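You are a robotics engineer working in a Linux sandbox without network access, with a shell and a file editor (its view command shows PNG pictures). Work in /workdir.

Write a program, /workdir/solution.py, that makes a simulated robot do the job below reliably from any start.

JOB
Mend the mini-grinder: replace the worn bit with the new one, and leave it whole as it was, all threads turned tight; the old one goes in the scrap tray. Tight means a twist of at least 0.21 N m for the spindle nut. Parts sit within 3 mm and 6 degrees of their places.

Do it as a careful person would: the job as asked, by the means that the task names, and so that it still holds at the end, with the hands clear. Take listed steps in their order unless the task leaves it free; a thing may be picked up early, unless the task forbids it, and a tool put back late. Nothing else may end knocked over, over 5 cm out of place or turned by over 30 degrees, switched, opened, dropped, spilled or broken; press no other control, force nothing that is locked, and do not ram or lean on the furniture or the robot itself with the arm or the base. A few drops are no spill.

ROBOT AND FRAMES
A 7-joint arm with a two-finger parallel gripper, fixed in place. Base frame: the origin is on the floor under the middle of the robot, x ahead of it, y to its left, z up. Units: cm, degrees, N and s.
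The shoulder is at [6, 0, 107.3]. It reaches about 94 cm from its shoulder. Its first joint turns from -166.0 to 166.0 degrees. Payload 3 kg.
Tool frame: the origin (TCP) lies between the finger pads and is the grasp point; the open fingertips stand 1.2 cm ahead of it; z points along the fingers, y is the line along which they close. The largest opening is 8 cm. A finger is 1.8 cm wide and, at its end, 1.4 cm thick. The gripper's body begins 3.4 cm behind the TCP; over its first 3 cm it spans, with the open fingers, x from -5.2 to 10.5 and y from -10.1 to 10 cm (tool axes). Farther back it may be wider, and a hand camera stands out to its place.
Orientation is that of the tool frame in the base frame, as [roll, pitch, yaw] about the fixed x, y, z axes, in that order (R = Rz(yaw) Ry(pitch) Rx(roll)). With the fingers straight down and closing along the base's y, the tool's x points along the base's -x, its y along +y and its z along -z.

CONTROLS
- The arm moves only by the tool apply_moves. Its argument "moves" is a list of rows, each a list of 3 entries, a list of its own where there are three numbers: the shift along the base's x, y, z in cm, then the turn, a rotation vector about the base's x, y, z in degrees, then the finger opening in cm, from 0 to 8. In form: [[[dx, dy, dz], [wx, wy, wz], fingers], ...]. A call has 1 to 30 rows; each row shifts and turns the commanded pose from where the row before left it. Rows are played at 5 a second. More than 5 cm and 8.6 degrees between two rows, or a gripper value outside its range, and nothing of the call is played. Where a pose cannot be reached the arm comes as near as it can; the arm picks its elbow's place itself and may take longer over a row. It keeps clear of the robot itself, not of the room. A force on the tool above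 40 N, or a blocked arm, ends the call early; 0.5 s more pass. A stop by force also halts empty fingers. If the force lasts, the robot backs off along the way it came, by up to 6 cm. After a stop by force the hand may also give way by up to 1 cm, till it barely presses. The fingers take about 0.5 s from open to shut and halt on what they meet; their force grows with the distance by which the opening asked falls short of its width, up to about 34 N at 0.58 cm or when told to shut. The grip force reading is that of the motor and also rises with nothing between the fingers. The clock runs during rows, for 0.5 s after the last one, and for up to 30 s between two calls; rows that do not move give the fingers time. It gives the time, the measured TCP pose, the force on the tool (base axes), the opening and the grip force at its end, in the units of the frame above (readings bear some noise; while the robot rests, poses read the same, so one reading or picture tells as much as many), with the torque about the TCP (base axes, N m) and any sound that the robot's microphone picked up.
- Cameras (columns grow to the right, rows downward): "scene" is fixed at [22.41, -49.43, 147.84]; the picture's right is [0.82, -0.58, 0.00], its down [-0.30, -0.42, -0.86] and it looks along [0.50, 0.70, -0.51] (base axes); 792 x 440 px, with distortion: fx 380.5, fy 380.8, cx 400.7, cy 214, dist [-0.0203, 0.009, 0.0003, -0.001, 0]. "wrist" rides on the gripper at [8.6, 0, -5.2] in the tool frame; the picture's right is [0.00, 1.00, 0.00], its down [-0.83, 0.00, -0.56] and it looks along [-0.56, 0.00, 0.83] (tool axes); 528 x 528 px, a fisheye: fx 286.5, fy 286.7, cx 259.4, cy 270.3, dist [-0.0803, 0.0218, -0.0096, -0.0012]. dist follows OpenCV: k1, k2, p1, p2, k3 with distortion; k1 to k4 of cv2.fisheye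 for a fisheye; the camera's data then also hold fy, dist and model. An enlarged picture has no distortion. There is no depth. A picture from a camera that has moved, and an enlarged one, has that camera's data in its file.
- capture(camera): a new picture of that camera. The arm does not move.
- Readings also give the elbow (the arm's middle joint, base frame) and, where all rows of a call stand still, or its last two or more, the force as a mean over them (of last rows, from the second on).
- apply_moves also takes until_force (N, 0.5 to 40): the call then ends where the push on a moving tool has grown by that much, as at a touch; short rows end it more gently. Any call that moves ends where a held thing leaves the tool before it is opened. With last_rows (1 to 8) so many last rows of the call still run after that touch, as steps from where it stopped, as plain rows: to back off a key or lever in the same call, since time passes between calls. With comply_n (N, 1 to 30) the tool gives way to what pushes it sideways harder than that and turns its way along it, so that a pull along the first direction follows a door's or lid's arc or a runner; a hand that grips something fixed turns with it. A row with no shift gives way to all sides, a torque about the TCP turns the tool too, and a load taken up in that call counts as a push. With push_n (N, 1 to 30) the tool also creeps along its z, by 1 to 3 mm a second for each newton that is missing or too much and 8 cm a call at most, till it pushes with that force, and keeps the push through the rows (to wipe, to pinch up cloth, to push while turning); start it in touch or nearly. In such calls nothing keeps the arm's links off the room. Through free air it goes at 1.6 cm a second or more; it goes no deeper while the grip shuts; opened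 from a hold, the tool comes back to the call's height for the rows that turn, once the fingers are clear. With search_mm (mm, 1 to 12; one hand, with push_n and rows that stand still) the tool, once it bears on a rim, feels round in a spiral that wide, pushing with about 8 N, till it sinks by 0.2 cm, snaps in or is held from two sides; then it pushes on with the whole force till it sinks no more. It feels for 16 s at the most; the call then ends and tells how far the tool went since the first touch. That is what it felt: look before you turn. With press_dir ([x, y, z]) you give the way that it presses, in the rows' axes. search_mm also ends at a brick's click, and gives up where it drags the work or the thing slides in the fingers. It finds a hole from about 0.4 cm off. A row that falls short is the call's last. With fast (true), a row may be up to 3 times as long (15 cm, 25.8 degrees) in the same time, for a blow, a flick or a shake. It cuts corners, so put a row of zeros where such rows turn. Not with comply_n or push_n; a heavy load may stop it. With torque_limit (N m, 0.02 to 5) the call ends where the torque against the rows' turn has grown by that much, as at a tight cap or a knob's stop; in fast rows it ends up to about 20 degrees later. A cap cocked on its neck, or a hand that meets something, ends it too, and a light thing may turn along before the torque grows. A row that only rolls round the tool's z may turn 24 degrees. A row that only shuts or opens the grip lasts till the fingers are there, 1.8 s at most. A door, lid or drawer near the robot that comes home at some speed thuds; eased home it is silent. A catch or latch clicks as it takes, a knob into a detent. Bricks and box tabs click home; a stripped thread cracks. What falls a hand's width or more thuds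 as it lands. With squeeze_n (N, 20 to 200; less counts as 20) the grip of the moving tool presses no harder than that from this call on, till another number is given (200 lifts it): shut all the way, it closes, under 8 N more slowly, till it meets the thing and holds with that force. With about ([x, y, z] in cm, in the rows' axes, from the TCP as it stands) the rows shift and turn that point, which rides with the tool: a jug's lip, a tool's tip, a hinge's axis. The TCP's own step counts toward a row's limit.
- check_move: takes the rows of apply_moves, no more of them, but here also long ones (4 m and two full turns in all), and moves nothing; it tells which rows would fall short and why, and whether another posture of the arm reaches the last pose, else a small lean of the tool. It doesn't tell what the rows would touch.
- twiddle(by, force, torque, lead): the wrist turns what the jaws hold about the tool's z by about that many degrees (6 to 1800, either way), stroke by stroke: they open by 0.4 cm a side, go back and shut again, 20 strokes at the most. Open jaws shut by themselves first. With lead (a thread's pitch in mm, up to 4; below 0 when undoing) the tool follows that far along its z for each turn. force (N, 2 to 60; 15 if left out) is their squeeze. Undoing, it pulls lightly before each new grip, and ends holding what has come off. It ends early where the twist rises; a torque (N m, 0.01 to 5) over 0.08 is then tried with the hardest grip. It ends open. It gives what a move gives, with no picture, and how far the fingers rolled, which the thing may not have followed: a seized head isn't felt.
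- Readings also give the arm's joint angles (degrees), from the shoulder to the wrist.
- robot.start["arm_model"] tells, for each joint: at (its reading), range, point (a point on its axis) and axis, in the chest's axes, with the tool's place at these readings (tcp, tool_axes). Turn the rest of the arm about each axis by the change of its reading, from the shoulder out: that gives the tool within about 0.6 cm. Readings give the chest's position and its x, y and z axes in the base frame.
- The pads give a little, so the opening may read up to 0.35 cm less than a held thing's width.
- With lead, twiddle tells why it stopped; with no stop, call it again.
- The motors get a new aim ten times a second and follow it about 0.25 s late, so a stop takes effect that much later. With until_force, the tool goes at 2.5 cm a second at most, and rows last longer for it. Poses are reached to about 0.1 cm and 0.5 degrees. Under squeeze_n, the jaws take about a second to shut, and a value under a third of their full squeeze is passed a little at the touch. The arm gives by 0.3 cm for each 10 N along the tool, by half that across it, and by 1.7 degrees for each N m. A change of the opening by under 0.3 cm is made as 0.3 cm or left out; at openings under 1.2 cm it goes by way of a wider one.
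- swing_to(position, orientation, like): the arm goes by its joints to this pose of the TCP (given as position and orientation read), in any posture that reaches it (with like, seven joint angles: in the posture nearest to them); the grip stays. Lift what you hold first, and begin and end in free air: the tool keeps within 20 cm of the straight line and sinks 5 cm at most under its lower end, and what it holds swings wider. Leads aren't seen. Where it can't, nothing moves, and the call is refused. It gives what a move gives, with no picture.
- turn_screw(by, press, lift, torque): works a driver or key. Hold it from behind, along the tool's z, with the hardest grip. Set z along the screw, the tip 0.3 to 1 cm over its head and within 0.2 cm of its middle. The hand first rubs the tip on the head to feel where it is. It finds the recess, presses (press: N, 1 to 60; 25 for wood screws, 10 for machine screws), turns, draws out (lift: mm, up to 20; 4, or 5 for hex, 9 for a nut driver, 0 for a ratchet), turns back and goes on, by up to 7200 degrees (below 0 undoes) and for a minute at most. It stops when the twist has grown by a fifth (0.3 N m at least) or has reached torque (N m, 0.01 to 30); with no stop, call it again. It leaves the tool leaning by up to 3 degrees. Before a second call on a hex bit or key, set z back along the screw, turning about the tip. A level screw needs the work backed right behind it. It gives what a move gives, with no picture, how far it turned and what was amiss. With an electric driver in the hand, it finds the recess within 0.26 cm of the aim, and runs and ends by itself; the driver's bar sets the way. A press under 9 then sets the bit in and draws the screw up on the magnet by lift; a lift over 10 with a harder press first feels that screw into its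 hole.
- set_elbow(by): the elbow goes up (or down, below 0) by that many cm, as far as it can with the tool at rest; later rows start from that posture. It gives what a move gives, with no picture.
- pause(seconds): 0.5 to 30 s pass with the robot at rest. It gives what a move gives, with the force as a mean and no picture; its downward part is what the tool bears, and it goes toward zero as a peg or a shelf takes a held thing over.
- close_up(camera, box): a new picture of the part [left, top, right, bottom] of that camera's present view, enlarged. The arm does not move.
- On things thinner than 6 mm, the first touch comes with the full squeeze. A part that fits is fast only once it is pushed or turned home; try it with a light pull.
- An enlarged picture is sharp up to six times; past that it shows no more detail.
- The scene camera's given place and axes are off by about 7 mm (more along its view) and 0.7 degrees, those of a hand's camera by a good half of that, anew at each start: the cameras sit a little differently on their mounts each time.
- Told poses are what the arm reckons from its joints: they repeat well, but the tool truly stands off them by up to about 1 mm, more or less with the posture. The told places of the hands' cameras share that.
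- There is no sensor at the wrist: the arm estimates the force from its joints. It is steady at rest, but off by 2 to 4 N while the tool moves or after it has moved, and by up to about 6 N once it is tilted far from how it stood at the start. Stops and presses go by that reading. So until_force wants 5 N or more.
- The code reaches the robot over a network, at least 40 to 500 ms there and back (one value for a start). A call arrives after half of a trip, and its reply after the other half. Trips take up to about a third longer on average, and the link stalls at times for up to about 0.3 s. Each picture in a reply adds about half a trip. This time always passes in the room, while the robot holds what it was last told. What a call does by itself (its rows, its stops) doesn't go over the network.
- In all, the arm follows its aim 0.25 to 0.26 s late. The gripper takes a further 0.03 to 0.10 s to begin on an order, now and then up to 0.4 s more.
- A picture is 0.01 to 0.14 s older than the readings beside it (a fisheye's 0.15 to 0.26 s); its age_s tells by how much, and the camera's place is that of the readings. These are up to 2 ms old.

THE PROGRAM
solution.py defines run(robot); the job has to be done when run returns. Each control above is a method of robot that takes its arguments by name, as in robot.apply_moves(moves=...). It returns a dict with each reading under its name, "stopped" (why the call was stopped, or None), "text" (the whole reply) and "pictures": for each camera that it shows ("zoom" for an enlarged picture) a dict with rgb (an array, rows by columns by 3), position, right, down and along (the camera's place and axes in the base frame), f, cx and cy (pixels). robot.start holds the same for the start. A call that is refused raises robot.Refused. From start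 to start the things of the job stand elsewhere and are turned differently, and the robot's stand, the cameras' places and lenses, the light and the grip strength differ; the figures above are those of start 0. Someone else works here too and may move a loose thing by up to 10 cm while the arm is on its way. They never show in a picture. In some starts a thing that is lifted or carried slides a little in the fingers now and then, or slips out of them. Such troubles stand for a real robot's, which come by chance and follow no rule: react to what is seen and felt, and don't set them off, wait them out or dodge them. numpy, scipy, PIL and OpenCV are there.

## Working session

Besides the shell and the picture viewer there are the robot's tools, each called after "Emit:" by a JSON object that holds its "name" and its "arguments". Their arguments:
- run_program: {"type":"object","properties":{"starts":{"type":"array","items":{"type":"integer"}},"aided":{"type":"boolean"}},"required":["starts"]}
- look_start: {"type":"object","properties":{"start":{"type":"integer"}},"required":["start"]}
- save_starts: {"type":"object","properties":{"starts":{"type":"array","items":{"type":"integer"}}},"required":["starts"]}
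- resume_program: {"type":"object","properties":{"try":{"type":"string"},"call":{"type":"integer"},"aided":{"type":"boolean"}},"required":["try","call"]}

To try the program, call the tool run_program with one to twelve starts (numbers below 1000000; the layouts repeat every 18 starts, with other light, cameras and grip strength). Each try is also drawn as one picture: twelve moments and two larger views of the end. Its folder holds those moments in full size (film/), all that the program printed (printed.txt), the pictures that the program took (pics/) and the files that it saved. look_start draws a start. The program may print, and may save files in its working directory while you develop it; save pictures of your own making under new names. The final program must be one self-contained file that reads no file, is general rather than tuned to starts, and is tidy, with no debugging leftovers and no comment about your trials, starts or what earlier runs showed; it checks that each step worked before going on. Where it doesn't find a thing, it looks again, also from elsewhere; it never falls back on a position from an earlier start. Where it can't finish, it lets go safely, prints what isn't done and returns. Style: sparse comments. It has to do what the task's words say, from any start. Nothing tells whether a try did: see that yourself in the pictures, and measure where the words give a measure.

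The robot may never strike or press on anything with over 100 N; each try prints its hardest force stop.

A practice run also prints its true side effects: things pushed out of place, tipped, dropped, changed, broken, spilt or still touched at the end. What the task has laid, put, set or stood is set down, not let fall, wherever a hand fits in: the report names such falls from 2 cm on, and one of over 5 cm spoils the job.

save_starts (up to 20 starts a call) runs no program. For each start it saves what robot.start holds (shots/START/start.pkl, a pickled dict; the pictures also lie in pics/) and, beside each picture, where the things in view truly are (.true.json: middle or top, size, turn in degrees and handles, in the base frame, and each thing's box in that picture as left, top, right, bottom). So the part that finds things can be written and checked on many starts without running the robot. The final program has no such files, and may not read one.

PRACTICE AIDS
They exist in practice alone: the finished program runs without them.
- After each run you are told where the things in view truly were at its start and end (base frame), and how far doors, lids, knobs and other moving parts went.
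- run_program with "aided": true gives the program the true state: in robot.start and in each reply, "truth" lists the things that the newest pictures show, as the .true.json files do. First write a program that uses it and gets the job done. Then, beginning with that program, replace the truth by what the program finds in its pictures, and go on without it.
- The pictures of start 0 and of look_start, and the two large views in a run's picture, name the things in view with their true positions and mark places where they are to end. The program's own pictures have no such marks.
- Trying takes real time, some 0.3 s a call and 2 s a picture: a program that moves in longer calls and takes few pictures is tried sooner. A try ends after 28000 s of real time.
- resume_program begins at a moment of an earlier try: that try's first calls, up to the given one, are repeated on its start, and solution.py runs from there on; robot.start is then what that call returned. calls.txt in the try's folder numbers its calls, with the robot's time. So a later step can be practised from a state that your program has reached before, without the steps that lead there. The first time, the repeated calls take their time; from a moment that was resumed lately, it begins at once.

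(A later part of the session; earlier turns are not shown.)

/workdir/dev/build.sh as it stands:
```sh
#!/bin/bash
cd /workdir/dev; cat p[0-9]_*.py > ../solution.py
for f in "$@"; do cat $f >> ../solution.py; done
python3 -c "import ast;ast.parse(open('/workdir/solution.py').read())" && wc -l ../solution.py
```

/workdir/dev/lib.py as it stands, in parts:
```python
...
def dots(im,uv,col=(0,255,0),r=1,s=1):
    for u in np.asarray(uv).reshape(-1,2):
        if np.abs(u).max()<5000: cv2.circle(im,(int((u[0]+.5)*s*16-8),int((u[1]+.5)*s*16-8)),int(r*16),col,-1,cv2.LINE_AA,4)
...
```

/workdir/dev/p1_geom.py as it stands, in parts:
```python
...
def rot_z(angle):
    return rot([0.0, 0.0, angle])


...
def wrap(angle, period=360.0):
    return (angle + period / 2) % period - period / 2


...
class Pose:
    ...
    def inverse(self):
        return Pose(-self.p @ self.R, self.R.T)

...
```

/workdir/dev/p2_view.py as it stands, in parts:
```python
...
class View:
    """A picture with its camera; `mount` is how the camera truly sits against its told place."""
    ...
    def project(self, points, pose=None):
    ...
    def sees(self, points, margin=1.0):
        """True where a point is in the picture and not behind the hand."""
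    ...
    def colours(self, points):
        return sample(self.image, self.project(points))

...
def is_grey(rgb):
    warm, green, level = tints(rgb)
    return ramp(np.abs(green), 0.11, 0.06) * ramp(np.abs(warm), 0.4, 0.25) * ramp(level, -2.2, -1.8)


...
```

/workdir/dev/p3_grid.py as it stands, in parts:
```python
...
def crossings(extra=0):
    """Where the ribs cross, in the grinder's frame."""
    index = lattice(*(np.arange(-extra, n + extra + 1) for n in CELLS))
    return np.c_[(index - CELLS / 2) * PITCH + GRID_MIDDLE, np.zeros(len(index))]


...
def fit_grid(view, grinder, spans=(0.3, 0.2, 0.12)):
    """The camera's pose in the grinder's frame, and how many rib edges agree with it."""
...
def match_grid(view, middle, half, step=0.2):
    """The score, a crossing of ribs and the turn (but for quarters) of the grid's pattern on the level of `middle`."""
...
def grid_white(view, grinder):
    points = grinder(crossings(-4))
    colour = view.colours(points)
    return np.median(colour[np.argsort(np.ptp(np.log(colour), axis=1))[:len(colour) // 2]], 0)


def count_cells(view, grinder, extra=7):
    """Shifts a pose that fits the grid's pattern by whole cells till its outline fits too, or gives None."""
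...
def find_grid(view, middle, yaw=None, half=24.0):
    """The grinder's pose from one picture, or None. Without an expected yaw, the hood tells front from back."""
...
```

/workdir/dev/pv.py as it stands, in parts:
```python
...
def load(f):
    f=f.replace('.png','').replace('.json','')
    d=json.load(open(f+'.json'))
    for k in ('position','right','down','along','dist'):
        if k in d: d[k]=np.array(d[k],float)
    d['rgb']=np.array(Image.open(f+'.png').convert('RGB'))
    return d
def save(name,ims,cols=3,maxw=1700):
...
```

```bash
cd /workdir/dev; ./build.sh dbg.py
```

```text
1325 ../solution.py
```

Emit:
{"name": "run_program", "arguments": {"starts": [0,1,2], "aided": true}}

```text
start 0: the program ran to its end; ended at 753 s after 492 calls; force stops 0; side effects: none; picture: runs/012_start0/film.png
truly, at the start (base frame, cm): mini-grinder middle [49.7, 46.2, 78.8], turned -66.0 degrees; new bit middle [66.5, 35.7, 74.2], turned 137.0 degrees; splash hood middle [52.6, 47.5, 83.9], turned -66.0 degrees; spindle nut middle [51.9, 47.2, 84.1], turned -66.0 degrees; worn bit middle [51.9, 47.2, 82.1], turned -66.0 degrees; mini scrap top [36.5, 64.6, 73.4], turned -57.0 degrees; scrap tray middle [36.5, 64.6, 74.4], turned -57.0 degrees
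truly, at the end (base frame, cm): mini-grinder middle [49.7, 46.2, 78.8], turned -66.0 degrees; new bit middle [66.5, 35.7, 74.2], turned 137.0 degrees; splash hood middle [22.4, 51.6, 76.3], turned -58.0 degrees; spindle nut middle [51.1, 27.5, 73.7], turned 158.0 degrees; worn bit middle [51.9, 47.2, 82.1], turned -66.0 degrees; mini scrap top [36.5, 64.6, 73.4], turned -57.0 degrees; spares board middle [65.0, 21.1, 74.0], turned -56.0 degrees
] -0.2
612 #59 pic374 search worn bit [23.26 54.98 73.46] tilt 71 s0.05 err [-28.64   7.78  -8.64]
618 #60 pic379 search worn bit [51.76 47.23 82.29] tilt 0 s0.30 err [-0.14  0.03  0.19]
623 #61 pic384 search worn bit [65.2  22.09 75.32] tilt 87 s0.02 err [ 13.3  -25.11  -6.78]
628 grinder shift [-0.09  0.28 -0.04] 0.1
631 #62 pic391 search worn bit [51.78 47.25 82.26] tilt 0 s0.28 err [-0.12  0.05  0.16]
636 #63 pic396 search worn bit [63.91 21.67 76.  ] tilt 43 s0.02 err [ 12.01 -25.53  -6.1 ]
640 grinder shift [-0.06 -0.03 -0.47] -0.2
644 #64 pic403 search worn bit [51.8  47.21 82.3 ] tilt 0 s0.26 err [-0.1   0.01  0.2 ]
649 #65 pic408 search worn bit [24.31 48.59 73.99] tilt 25 s0.13 err [-27.59   1.39  -8.11]
654 #66 pic412 search worn bit [64.86 22.17 74.88] tilt 90 s0.03 err [ 12.96 -25.03  -7.22]
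Trouble: the worn bit was not found
661 grinder shift [0.04 0.02 0.26] 0.1
665 #67 pic420 search worn bit [24.25 48.38 74.56] tilt 83 s0.13 err [-27.65   1.18  -7.54]
669 #68 pic424 search worn bit [24.94 48.75 74.12] tilt 86 s0.10 err [-26.96   1.55  -7.98]
674 #69 pic429 search worn bit [51.81 47.28 82.19] tilt 0 s0.28 err [-0.09  0.08  0.09]
678 grinder shift [ 0.05  0.06 -0.13] 0.2
682 #70 pic436 search worn bit [51.79 47.25 82.27] tilt 0 s0.24 err [-0.11  0.05  0.17]
687 #71 pic441 search worn bit [64.57 21.83 74.6 ] tilt 31 s0.03 err [ 12.67 -25.37  -7.5 ]
692 #72 pic445 search worn bit [22.84 54.57 73.5 ] tilt 72 s0.07 err [-29.06   7.37  -8.6 ]
698 grinder shift [ 0.05 -0.42  0.43] -0.2
703 #73 pic452 search worn bit [22.91 54.82 73.56] tilt 70 s0.04 err [-28.99   7.62  -8.54]
709 #74 pic457 search worn bit [51.8  47.28 82.18] tilt 0 s0.30 err [-0.1   0.08  0.08]
715 #75 pic462 search worn bit [65.08 22.07 75.52] tilt 87 s0.02 err [ 13.18 -25.13  -6.58]
720 grinder shift [-0.05  0.39 -0.12] 0.1
725 #76 pic469 search worn bit [51.82 47.26 82.17] tilt 1 s0.25 err [-0.08  0.06  0.07]
730 #77 pic474 search worn bit [64.88 22.13 74.77] tilt 72 s0.03 err [ 12.98 -25.07  -7.33]
734 grinder shift [-0.05 -0.02 -0.46] -0.2
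738 #78 pic481 search worn bit [23.43 48.82 75.47] tilt 78 s0.10 err [-28.47   1.62  -6.63]
744 #79 pic486 search worn bit [51.79 47.27 82.27] tilt 0 s0.27 err [-0.11  0.07  0.17]
749 #80 pic491 search worn bit [65.54 22.19 74.63] tilt 86 s0.03 err [ 13.64 -25.01  -7.47]
Trouble: the worn bit was not found
Not done: put the worn bit in the scrap tray; fit the new bit; screw the nut on tight; fit the hood; stand clear
clock 752.5 calls 492

start 1: the program ran to its end; ended at 164 s after 162 calls; force stops 0; side effects: none; picture: runs/012_start1/film.png
truly, at the start (base frame, cm): mini-grinder middle [44.2, 28.3, 78.8], turned -41.0 degrees; new bit middle [64.9, 20.4, 74.2], turned 173.0 degrees; splash hood middle [46.3, 30.7, 83.9], turned -41.0 degrees; spindle nut middle [45.8, 30.1, 84.1], turned -41.0 degrees; worn bit middle [45.8, 30.1, 82.1], turned -41.0 degrees; mini scrap top [37.1, 47.7, 73.4], turned -37.0 degrees
truly, at the end (base frame, cm): mini-grinder middle [44.2, 28.3, 78.8], turned -41.0 degrees; new bit middle [64.9, 20.4, 74.2], turned 173.0 degrees; splash hood middle [46.3, 30.7, 83.9], turned -41.0 degrees; spindle nut middle [45.8, 30.1, 84.1], turned -41.0 degrees; worn bit middle [45.8, 30.1, 82.1], turned -41.0 degrees; mini scrap top [37.1, 47.7, 73.4], turned -37.0 degrees; scrap tray middle [37.1, 47.7, 74.4], turned -37.0 degrees; grinder leaflet middle [65.7, 48.2, 86.3], turned -44.0 degrees; spares board middle [70.5, 11.9, 74.0], turned -30.0 degrees
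Trouble: the grid was not seen from enough sides
Trouble: the grid was not seen from enough sides
Trouble: the grid was not seen from enough sides
Trouble: the grid was not seen from enough sides
Trouble: the grid was not seen from enough sides
mount 5 [ 5.57 -1.99 -1.85] [ 1.35 -0.82  1.28] G [40.23 31.53 80.58] -43.3 scatter 0.782
Trouble: the views of the grid disagree
Not done: find the grinder; take the hood off; take the nut off; put the worn bit in the scrap tray; fit the new bit; screw the nut on tight; fit the hood; stand clear
clock 164.2 calls 162

start 2: the program ran to its end; ended at 348 s after 233 calls; force stops 0; side effects: none; picture: runs/012_start2/film.png
truly, at the start (base frame, cm): mini-grinder middle [42.5, 34.6, 78.8], turned -52.0 degrees; new bit middle [54.9, 15.7, 74.2], turned 61.0 degrees; splash hood middle [45.0, 36.5, 83.9], turned -52.0 degrees; spindle nut middle [44.4, 36.1, 84.1], turned -52.0 degrees; worn bit middle [44.4, 36.1, 82.1], turned -52.0 degrees; mini scrap top [25.3, 46.8, 73.4], turned -63.0 degrees; spares board middle [69.9, 17.3, 74.0], turned -47.0 degrees
truly, at the end (base frame, cm): mini-grinder middle [42.5, 34.6, 78.8], turned -52.0 degrees; new bit middle [54.9, 15.7, 74.2], turned 61.0 degrees; splash hood middle [19.0, 67.4, 76.3], turned -48.0 degrees; spindle nut middle [44.4, 36.1, 84.1], turned -52.0 degrees; worn bit middle [44.4, 36.1, 82.1], turned -52.0 degrees; mini scrap top [25.3, 46.8, 73.4], turned -63.0 degrees
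54 75.89] tilt 1 s0.24 err [0.23 1.13 0.41]
122 #8 pic89 search splash hood [54.86 71.67 76.05] tilt 2 s0.00 err [35.88  4.28  0.57]
129 grinder shift [ 0.12  0.11 -0.25] 0.1
133 #9 pic96 search splash hood [19.86 68.24 75.62] tilt 2 s0.35 err [0.88 0.85 0.14]
150 #10 pic105 search splash hood [19.43 67.95 75.91] tilt 1 s0.21 err [0.43 0.54 0.43]
155 grinder shift [0.06 0.   0.37] 0.0
160 #11 pic112 search splash hood [19.26 68.54 76.2 ] tilt 1 s0.23 err [0.25 1.13 0.72]
Trouble: the grinder is not in view
170 grinder shift [-0.12 -0.04 -0.21] 0.0
175 #12 pic123 search splash hood [19.22 68.54 75.57] tilt 0 s0.25 err [0.22 1.14 0.09]
182 #13 pic128 search splash hood [55.11 71.7  75.65] tilt 1 s0.00 err [36.11  4.28  0.17]
189 grinder shift [ 0.14  0.11 -0.24] 0.2
193 #14 pic135 search splash hood [19.5  67.88 75.61] tilt 0 s0.35 err [0.5  0.48 0.13]
209 #15 pic144 search splash hood [19.45 67.88 76.03] tilt 1 s0.23 err [0.46 0.47 0.55]
215 grinder shift [ 0.05 -0.01  0.32] 0.1
220 #16 pic151 search splash hood [19.89 68.19 75.67] tilt 2 s0.35 err [0.86 0.78 0.19]
Trouble: the grinder is not in view
231 grinder shift [-0.13 -0.03 -0.09] 0.1
236 #17 pic162 search splash hood [19.84 68.21 75.62] tilt 1 s0.37 err [0.83 0.8  0.14]
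243 #18 pic167 search splash hood [55.13 71.71 75.58] tilt 2 s0.00 err [36.12  4.28  0.09]
250 grinder shift [ 0.15  0.11 -0.27] 0.1
254 #19 pic174 search splash hood [19.85 68.32 75.48] tilt 1 s0.27 err [0.87 0.92 0.  ]
269 #20 pic183 search splash hood [19.15 67.55 76.03] tilt 0 s0.28 err [0.15 0.14 0.55]
276 grinder shift [0.03 0.01 0.39] 0.1
281 #21 pic190 search splash hood [19.44 67.82 75.68] tilt 1 s0.32 err [0.45 0.42 0.2 ]
Trouble: the grinder is not in view
292 grinder shift [-0.07 -0.04 -0.25] 0.0
297 #22 pic201 search splash hood [18.97 67.42 76.12] tilt 93 s0.24 err [ 0.58  0.57 -0.22]
303 #23 pic206 search splash hood [55.06 71.76 75.52] tilt 2 s0.00 err [36.07  4.34  0.04]
309 grinder shift [ 0.12  0.11 -0.19] 0.2
313 #24 pic213 search splash hood [19.84 68.21 75.62] tilt 0 s0.35 err [0.84 0.82 0.14]
329 #25 pic222 search splash hood [19.09 68.97 75.14] tilt 2 s0.22 err [ 0.09  1.55 -0.34]
335 grinder shift [0.05 0.01 0.42] 0.1
340 #26 pic229 search splash hood [19.22 68.52 75.55] tilt 1 s0.26 err [0.22 1.1  0.07]
Trouble: the grinder is not in view
Not done: take the hood off; take the nut off; put the worn bit in the scrap tray; fit the new bit; screw the nut on tight; fit the hood; stand clear
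clock 348.4 calls 233
```

```bash
cd /workdir/runs; head -50 012_start0/printed.txt; echo; head -20 012_start2/printed.txt; ls 012_start0 | head -30; ls 012_start1/pics | head -30
```

```text
mount 5 [-0.26  0.02 -0.22] [ 0.26  0.06 -0.14] G [51.69 47.18 80.57] -65.5 scatter 0.062
32 grinder shift [-0.08 -0.09  0.14] -0.1
35 grinder shift [ 0.1   0.09 -0.14] 0.1
35 #1 pic33 see splash hood [52.52 47.55 83.06] tilt 1 s0.88 err [-0.07  0.05 -0.03]
43 #2 pic39 held splash hood [0.05 0.03 3.93] ax [-0.01 -0.   -1.  ] s0.88 err [ 0.03  0.11 -0.04]
53 #3 pic44 held splash hood [0.05 0.04 3.91] ax [-0.02 -0.   -1.  ] s0.76 err [ 0.03  0.11 -0.06]
64 grinder shift [-0.11 -0.06  0.11] -0.1
67 grinder shift [ 0.14  0.07 -0.12] 0.1
67 #4 pic57 see spindle nut [51.84 47.24 84.11] tilt 1 s0.87 err [-0.06  0.04  0.01]
136 call60 twiddle {'by': -1440, 'lead': -1.25, 'force': 25, 'torque': 1.0} [51.83, 47.21, 85.44] 4.24 -960.0 6 None
209 call61 twiddle {'by': -1440, 'lead': -1.25, 'force': 25, 'torque': 1.0} [51.86, 47.24, 85.99] 4.24 -900.0 6 None
240 call62 twiddle {'by': -1440, 'lead': -1.25, 'force': 25, 'torque': 1.0} [51.8, 47.22, 86.6] 2.73 -360.0 3 it has come off its thread and is still held
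245 #5 pic66 held spindle nut [ 0.64 -0.01  0.53] ax [ 0.06  0.01 -1.  ] s0.24 err [-0.05  0.68  0.77]
245 #6 pic67 held spindle nut [-0.08 -0.03  1.22] ax [-0.   -0.01 -1.  ] s0.79 err [-0.13 -0.03  0.07]
257 #7 pic71 held spindle nut [-0.12  0.06  1.27] ax [-0.   -0.02 -1.  ] s0.44 err [-0.05  0.21 -0.  ]
257 #8 pic72 held spindle nut [-0.09  0.06  1.27] ax [-0.01 -0.02 -1.  ] s0.43 err [-0.05  0.18 -0.  ]
Trouble: the spindle nut is not seen in the fingers
269 #9 pic80 held spindle nut [-0.12  0.08  1.26] ax [-0.   -0.02 -1.  ] s0.46 err [-0.05  0.22 -0.08]
283 grinder shift [ 0.15  0.05 -0.09] 0.1
283 #10 pic93 see worn bit [51.82 47.23 82.28] tilt 0 s0.12 err [-0.08  0.03  0.18]
Trouble: the worn bit is not where it was
289 grinder shift [-0.16 -0.08  0.13] -0.1
293 #11 pic101 search worn bit [23.94 55.03 73.6 ] tilt 74 s0.01 err [-27.96   7.83  -8.5 ]
298 #12 pic106 search worn bit [51.8  47.25 82.2 ] tilt 0 s0.28 err [-0.1   0.05  0.1 ]
303 #13 pic111 search worn bit [65.3  21.83 74.9 ] tilt 72 s0.03 err [ 13.4  -25.37  -7.2 ]
308 grinder shift [ 0.03  0.06 -0.12] 0.2
311 #14 pic118 search worn bit [51.8  47.28 82.23] tilt 0 s0.25 err [-0.1   0.08  0.13]
316 #15 pic123 search worn bit [65.37 21.86 74.75] tilt 72 s0.03 err [ 13.47 -25.34  -7.35]
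322 #16 pic127 search worn bit [25.04 49.   74.54] tilt 89 s0.09 err [-26.86   1.8   -7.56]
328 grinder shift [ 0.05 -0.35  0.41] -0.2
333 #17 pic134 search worn bit [24.78 48.57 75.69] tilt 7 s0.09 err [-27.12   1.37  -6.41]
340 #18 pic139 search worn bit [51.79 47.25 82.21] tilt 0 s0.30 err [-0.11  0.05  0.11]
346 #19 pic144 search worn bit [24.61 48.25 76.01] tilt 88 s0.19 err [-27.29   1.05  -6.09]
351 grinder shift [-0.03  0.28 -0.03] 0.1
354 #20 pic152 search worn bit [51.76 47.23 82.31] tilt 0 s0.28 err [-0.14  0.03  0.21]
359 #21 pic157 search worn bit [63.92 21.67 75.99] tilt 45 s0.02 err [ 12.02 -25.53  -6.11]
364 grinder shift [-0.1  -0.01 -0.48] -0.2
368 #22 pic164 search worn bit [24.36 48.45 74.27] tilt 79 s0.12 err [-27.54   1.25  -7.83]
373 #23 pic169 search worn bit [51.75 47.22 82.3 ] tilt 0 s0.29 err [-0.15  0.02  0.2 ]
379 #24 pic174 search worn bit [64.59 21.85 74.64] tilt 40 s0.02 err [ 12.69 -25.35  -7.46]
Trouble: the worn bit was not found
385 grinder shift [0.05 0.03 0.2 ] 0.1
389 #25 pic182 search worn bit [24.07 48.11 74.9 ] tilt 23 s0.11 err [-27.83   0.91  -7.2 ]
394 #26 pic187 search worn bit [51.76 47.22 82.32] tilt 0 s0.27 err [-0.14  0.02  0.22]
399 #27 pic192 search worn bit [23.93 55.23 73.27] tilt 73 s0.01 err [-27.97   8.03  -8.83]
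407 #28 pic199 search worn bit [51.78 47.25 82.25] tilt 0 s0.26 err [-0.12  0.05  0.15]
412 #29 pic204 search worn bit [65.15 21.97 74.7 ] tilt 72 s0.04 err [ 13.25 -25.23  -7.4 ]
418 #30 pic208 search worn bit [24.59 48.96 75.05] tilt 89 s0.12 err [-27.31   1.76  -7.05]
423 grinder shift [ 0.08 -0.34  0.38] -0.2
429 #31 pic215 search worn bit [24.53 48.91 75.59] tilt 87 s0.09 err [-27.37   1.71  -6.51]

mount 6 [-0.37  0.48 -0.28] [ 0.33  0.41 -0.  ] G [44.4  36.01 80.69] -52.3 scatter 0.066
34 grinder shift [-0.05 -0.03  0.2 ] -0.0
37 grinder shift [ 0.08  0.03 -0.19] 0.0
37 #1 pic33 see splash hood [45.06 36.59 83.13] tilt 0 s0.78 err [0.07 0.09 0.05]
45 #2 pic39 held splash hood [-0.02  0.02  3.87] ax [ 0.01 -0.01 -1.  ] s0.77 err [0.09 0.02 0.03]
Trouble: a move was stopped: stopped in row 3: the held thing left the tool; the commanded pose is now the measured one
57 grinder shift [-0.08 -0.02  0.21] -0.0
62 #3 pic50 search splash hood [19.26 68.53 75.79] tilt 0 s0.23 err [0.26 1.12 0.31]
67 grinder shift [ 0.17  0.11 -0.28] 0.2
72 #4 pic57 search splash hood [19.46 67.85 75.64] tilt 0 s0.35 err [0.46 0.44 0.16]
80 grinder shift [-0.11 -0.09  0.07] -0.3
88 #5 pic66 search splash hood [19.3  68.31 75.48] tilt 1 s0.21 err [0.29 0.89 0.  ]
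93 grinder shift [ 0.05 -0.    0.38] 0.1
99 #6 pic73 search splash hood [19.28 68.52 76.25] tilt 1 s0.23 err [0.28 1.11 0.77]
Trouble: the grinder is not in view
110 grinder shift [-0.09 -0.02 -0.18] 0.0
115 #7 pic84 search splash hood [19.24 68.54 75.89] tilt 1 s0.24 err [0.23 1.13 0.41]
122 #8 pic89 search splash hood [54.86 71.67 76.05] tilt 2 s0.00 err [35.88  4.28  0.57]
129 grinder shift [ 0.12  0.11 -0.25] 0.1
133 #9 pic96 search splash hood [19.86 68.24 75.62] tilt 2 s0.35 err [0.88 0.85 0.14]
calls.txt
film
film.png
fit001.jpg
fit002.jpg
fit003.jpg
fit004.jpg
fit005.jpg
fit006.jpg
fit007.jpg
fit008.jpg
fit009.jpg
fit010.jpg
fit011.jpg
fit012.jpg
fit013.jpg
fit014.jpg
fit015.jpg
fit016.jpg
fit017.jpg
fit018.jpg
fit019.jpg
fit020.jpg
fit021.jpg
fit022.jpg
fit023.jpg
fit024.jpg
fit025.jpg
fit026.jpg
fit027.jpg
000_scene.json
000_scene.png
000_wrist.json
000_wrist.png
001_scene.json
001_scene.png
004_wrist.json
004_wrist.png
009_wrist.json
009_wrist.png
012_wrist.json
012_wrist.png
016_wrist.json
016_wrist.png
019_wrist.json
019_wrist.png
023_wrist.json
023_wrist.png
026_wrist.json
026_wrist.png
030_wrist.json
030_wrist.png
032_scene.json
032_scene.png
035_wrist.json
035_wrist.png
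040_wrist.json
040_wrist.png
043_wrist.json
043_wrist.png
```

View /workdir/runs/012_start0/film.png

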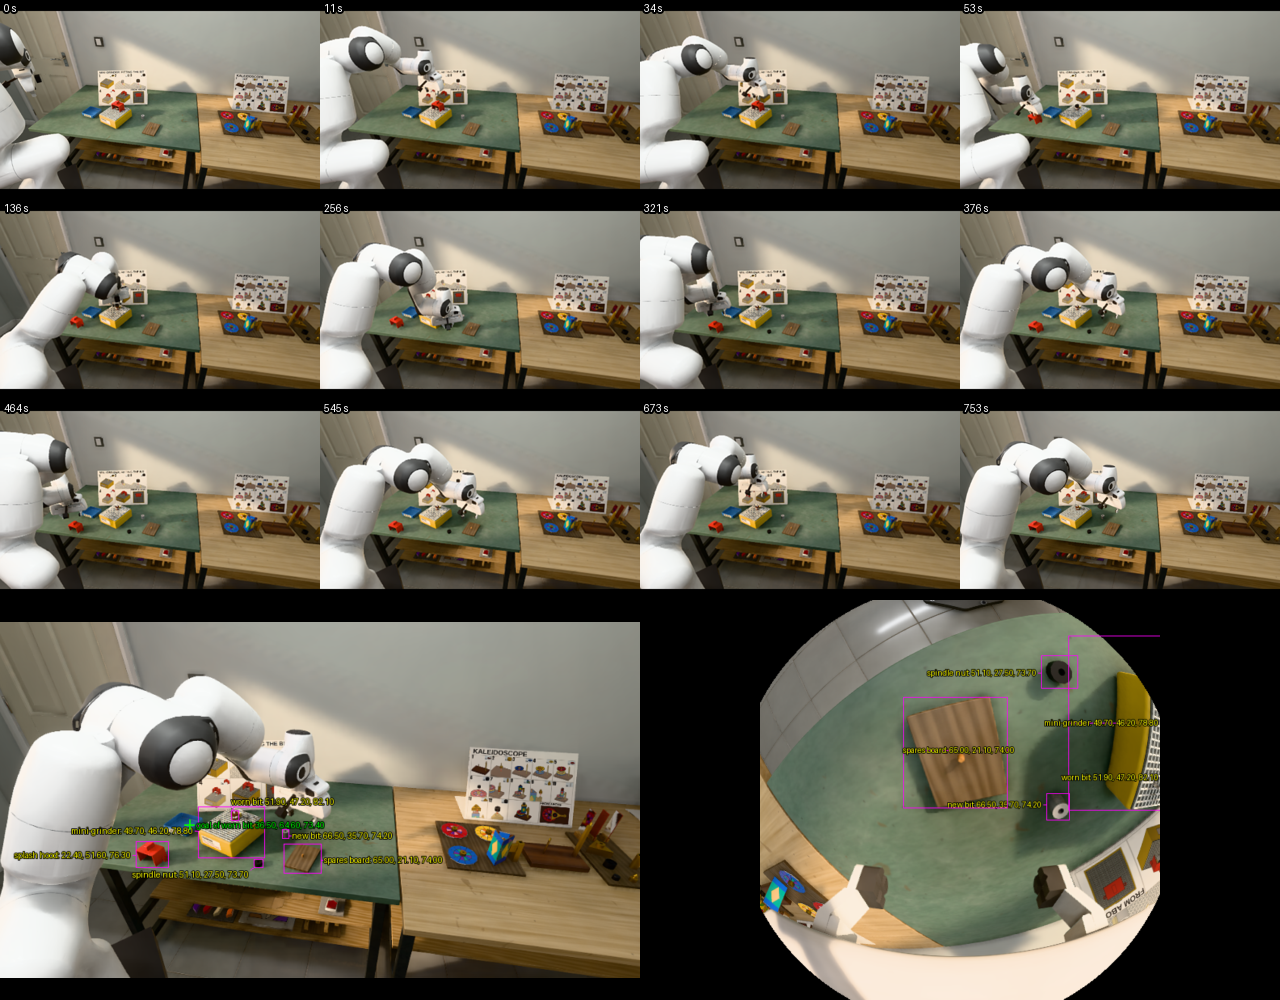

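```bash
cd /workdir/dev; cat > mont.py <<'E'
import sys,cv2,numpy as np
def mont(files,out,cols=4,size=400):
    ims=[]
    for f in files:
        im=cv2.imread(f) if isinstance(f,str) else f
        s=size/max(im.shape[:2]); im=cv2.resize(im,None,fx=s,fy=s,interpolation=cv2.INTER_AREA)
        c=np.zeros((size,size,3),np.uint8); c[:im.shape[0],:im.shape[1]]=im[:size,:size]; ims.append(c)
    while len(ims)%cols: ims.append(np.zeros((size,size,3),np.uint8))
    cv2.imwrite(out,np.vstack([np.hstack(ims[i:i+cols]) for i in range(0,len(ims),cols)]))
if __name__=='__main__':
    fs=[]
    for a in sys.argv[1:]:
        if ':' in a:
            r,ns=a.split(':'); fs+=['/workdir/runs/%s/fit%03d.jpg'%(r,int(n)) for n in ns.split(',')]
        else: fs.append(a)
    mont(fs,'/workdir/pics/m.png')
E
python3 mont.py 012_start0:1,2,4,5,6,7,10,12 012_start2:2,3,4,6; cat ../runs/012_start2/calls.txt | sed -n 36,50p | cut -c1-250
```

```text
36 41.9 s apply_moves
37 44.1 s apply_moves
38 45.3 s pause
39 45.4 s close_up
40 46.4 s apply_moves
41 49.9 s apply_moves
42 51.9 s apply_moves
43 53.3 s apply_moves
44 56.0 s apply_moves
45 57.1 s pause
46 57.3 s capture
47 60.8 s apply_moves
48 61.9 s pause
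49 62.1 s capture
50 62.3 s close_up
```

View /workdir/pics/m.png

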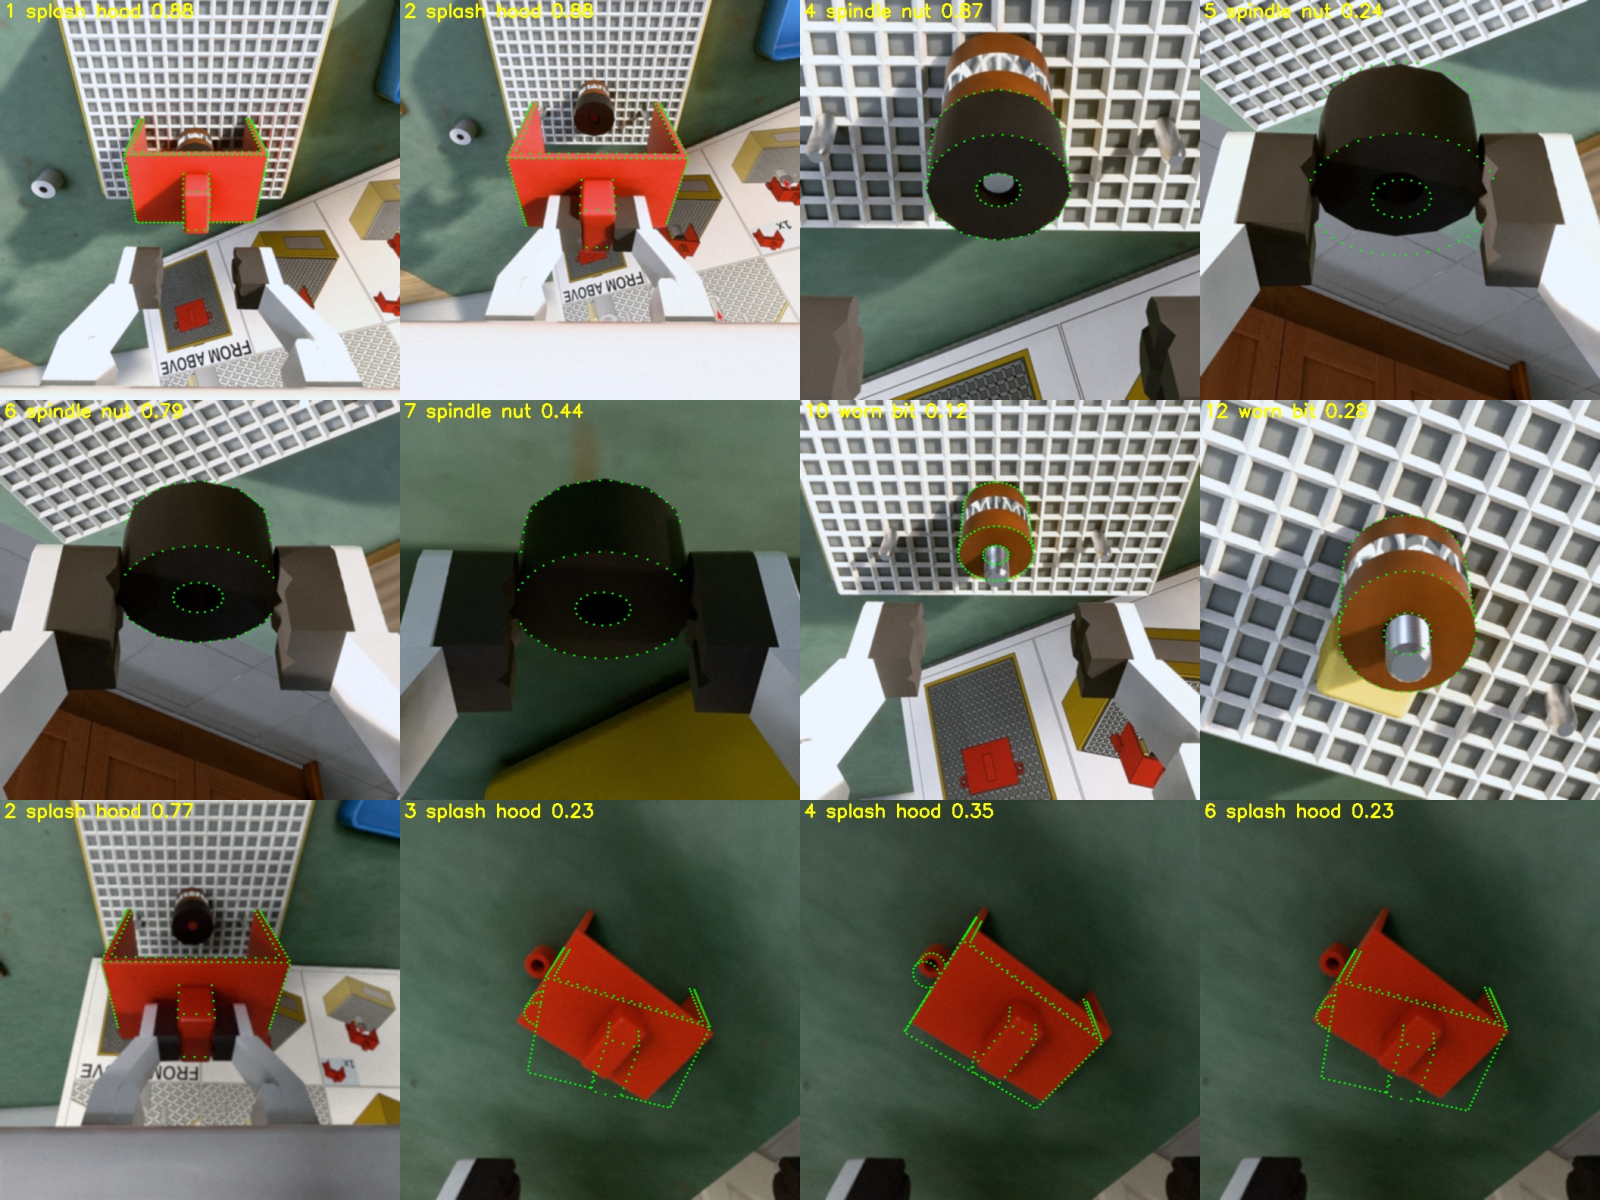

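```bash
cd /workdir/dev; P=../runs/012_start1/pics; python3 mont.py $P/001_scene.png $P/004_wrist.png $P/009_wrist.png $P/012_wrist.png $P/016_wrist.png $P/019_wrist.png $P/023_wrist.png $P/026_wrist.png $P/030_wrist.png; cat $P/012_wrist.json; ls ../runs/012_start1; cat pv.py
```

```text
{"position": [39.06, 22.3, 101.65], "right": [-0.742, 0.6705, 0.001], "down": [0.555, 0.6135, 0.5618], "along": [0.376, 0.4174, -0.8273], "f": 286.5, "cx": 259.4, "cy": 270.3, "fy": 286.7, "dist": [-0.0803, 0.0218, -0.0096, -0.0012], "model": "fisheye", "age_s": 0.195}calls.txt
film
film.png
pics
printed.txt
solution.py
import json, numpy as np, cv2, glob
from PIL import Image
def load(f):
    f=f.replace('.png','').replace('.json','')
    d=json.load(open(f+'.json'))
    for k in ('position','right','down','along','dist'):
        if k in d: d[k]=np.array(d[k],float)
    d['rgb']=np.array(Image.open(f+'.png').convert('RGB'))
    return d
def save(name,ims,cols=3,maxw=1700):
    h=max(i.shape[0] for i in ims); w=max(i.shape[1] for i in ims)
    rows=(len(ims)+cols-1)//cols; cols=min(cols,len(ims))
    M=np.zeros((rows*h,cols*w,3),np.uint8)
    for k,i in enumerate(ims):
        if i.dtype!=np.uint8: i=np.clip(i,0,255).astype(np.uint8)
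        if i.ndim==2: i=np.dstack([i]*3)
        M[k//cols*h:k//cols*h+i.shape[0],k%cols*w:k%cols*w+i.shape[1]]=i
    if M.shape[1]>maxw: M=cv2.resize(M,None,fx=maxw/M.shape[1],fy=maxw/M.shape[1],interpolation=cv2.INTER_AREA)
    Image.fromarray(M).save('/workdir/pics/'+name+'.png')
import pickle
def data(k):
    f=sorted(glob.glob(f'/workdir/runs/*_start{k}/data.pkl'))[0]
    return pickle.load(open(f,'rb'))
```

View /workdir/pics/m.png

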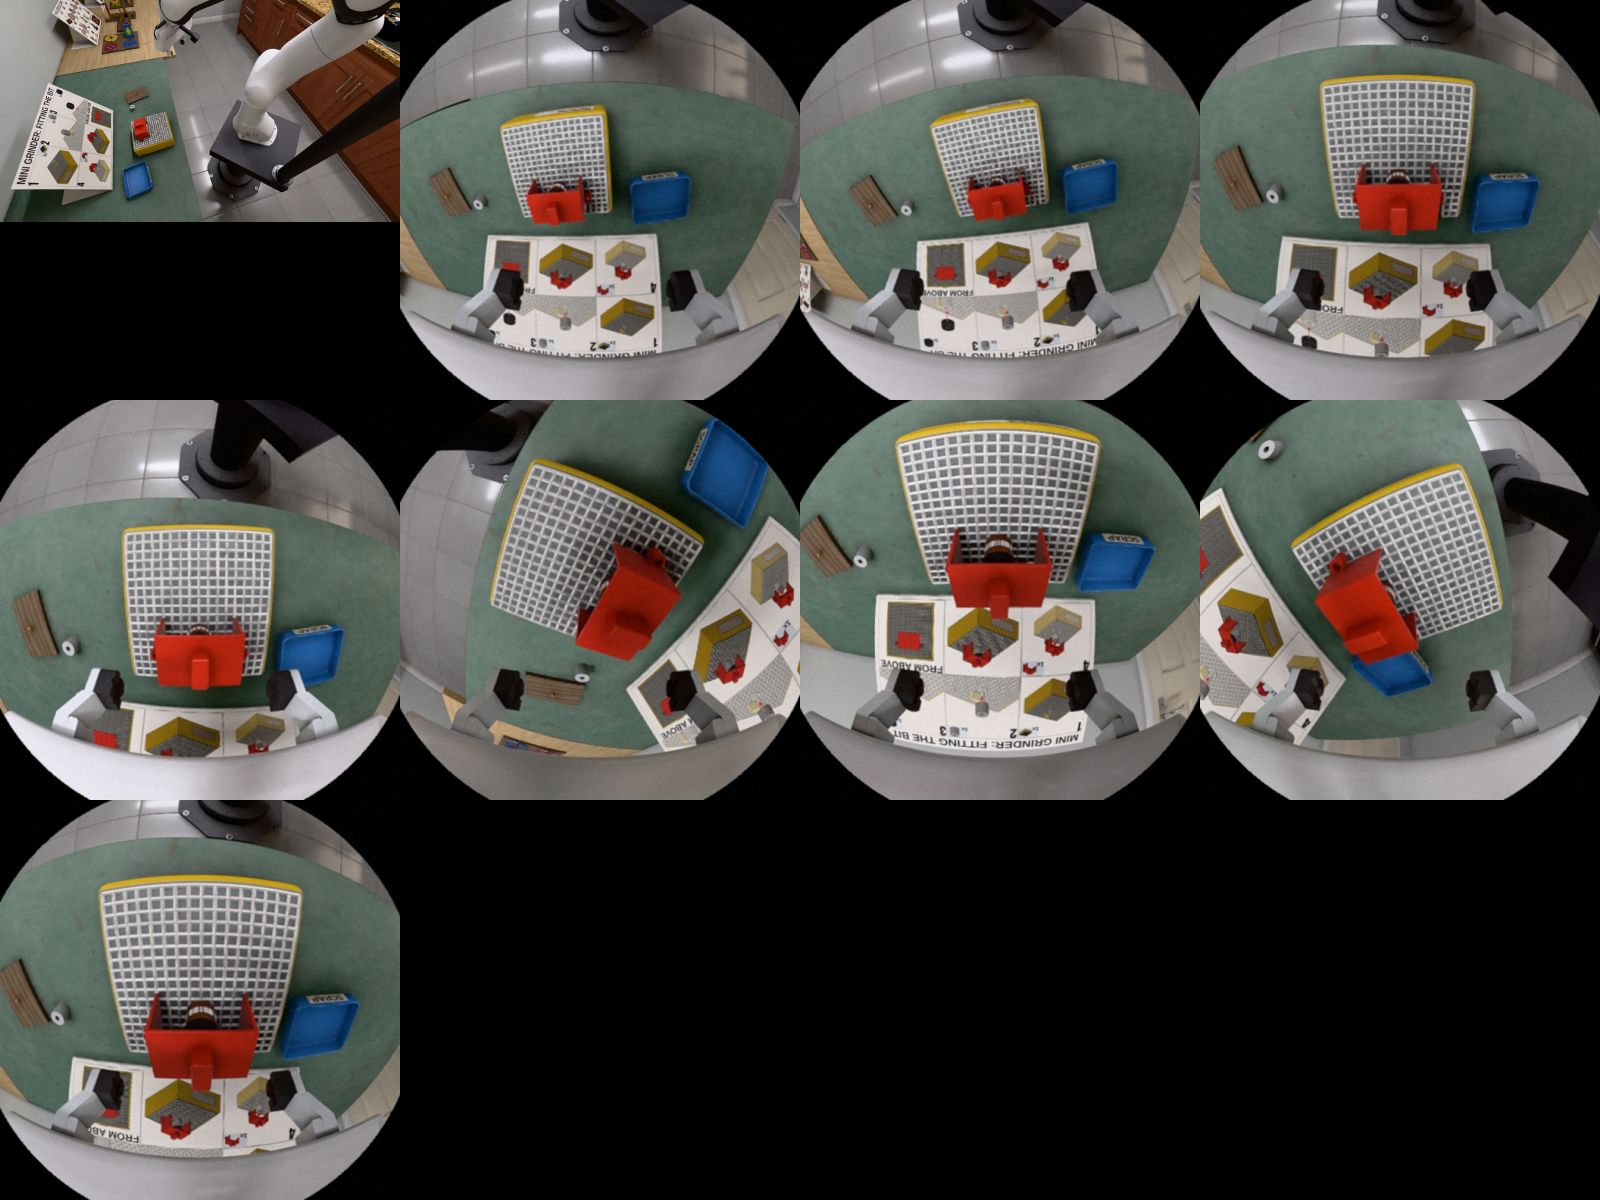

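```bash
cd /workdir/dev; cat >> lib.py <<'E'
_NOM=Pose([8.6,0,-5.2],Rotation.from_matrix(np.array([[0,1,0],[-.829,0,-.559],[-.559,0,.829]]).T).as_matrix())
def rv(run,n,mount=None,white=210.,opening=8.,tool=None):
    f=glob.glob('/workdir/runs/%s/pics/%03d_*.png'%(run,n)); f=[x for x in f if 'scene' not in x][0]
    p=load(f); v=View(p,mount,None,opening,white); v.tool=tool or (v.told@_NOM.inverse() if p.get('model') else None); v.rgb=p['rgb']; return v
E
cat > t11.py <<'E'
from lib import *
G=Pose([45.8,30.1,80.5],rot_z(-41))
v=rv('012_start1',4); H=find_grid(v,G.p); w=grid_white(v,H)*210; print(w,H.p,H.yaw)
for n in (9,12,16,19,23,26,30):
    v=rv('012_start1',n,None,w)
    sc,c,t=match_grid(v,G.p,24)
    R=rot_z(G.yaw+wrap(t-G.yaw,90))
    cam,ag=fit_grid(v,Pose(c-R@np.r_[GRID_MIDDLE,0],R)@Pose(np.r_[CELLS%2*PITCH/2,0]))
    F=count_cells(v,v.pose@cam.inverse())
    print(n,round(sc,2),c,t,ag,v.dbg,F and (F.p,F.yaw,F.tilt))
E
python3 t11.py
```

```text
[198.464 196.182 196.465] [46.215 30.201 80.464] -41.809453188511775
9 0.78 [41.6 26.5 80.5] 48.0 360 (np.float32(237.68665), np.float32(23.798325)) (array([46.186, 30.173, 80.559]), np.float64(-41.77414458104369), np.float64(0.4869929069425452))
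12 0.78 [40.2 27.9 80.5] 48.0 328 (np.float32(234.53238), np.float32(21.42337)) (array([46.154, 30.362, 80.436]), np.float64(-41.80703121571676), np.float64(0.3514623968715888))
16 0.75 [43.6 24.7 80.5] 48.0 345 (np.float32(232.19615), np.float32(18.64273)) (array([46.131, 30.267, 80.266]), np.float64(-41.74691605563731), np.float64(0.5762457308996177))
19 0.75 [43.  24.9 80.5] 48.0 350 (np.float32(249.62303), np.float32(0.0)) None
23 0.78 [44.4 24.3 80.5] 48.0 324 (np.float32(237.14401), np.float32(7.212265)) (array([46.162, 30.425, 80.619]), np.float64(-41.85495267332499), np.float64(0.3990956304305912))
26 0.75 [39.8 28.1 80.5] 48.0 304 (np.float32(228.7719), np.float32(1.0335388)) None
30 0.75 [41.6 26.7 80.5] 48.0 374 (np.float32(235.81607), np.float32(17.469025)) (array([46.168, 30.396, 80.415]), np.float64(-41.85845373278435), np.float64(0.5104840024444611))
```

```bash
cd /workdir/dev; cat > t11.py <<'E'
from lib import *
G=Pose([46.16,30.3,80.5],rot_z(-41.8))
v=rv('012_start1',4); H=find_grid(v,G.p); w=grid_white(v,H)*210; print(w,H.p,H.yaw)
ims=[]
for n in (19,23,26):
    v=rv('012_start1',n,None,w)
    cam,ag=fit_grid(v,G); g=v.pose@cam.inverse()
    points=g(crossings(7)); colour=v.colours(points)/grid_white(v,g)
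    outside=np.maximum.reduce([k(colour) for k in (is_table,is_yellow,is_blue)])
    vote=v.sees(points)*(is_grey(colour)-outside)
    im=cv2.resize(v.rgb,None,fx=1.5,fy=1.5)
    for u,x in zip(v.project(points),vote): dots(im,u,(int(255*max(0,-x)),0,int(255*max(0,x))),2,1.5)
    dots(im,v.project(g(crossings()[[0,17,-1,-18]])),(0,255,0),3,1.5)
    ims.append(im)
save('a',ims,2)
E
python3 t11.py
```

```text
[198.351 196.182 196.465] [46.215 30.201 80.464] -41.80872724411532
```

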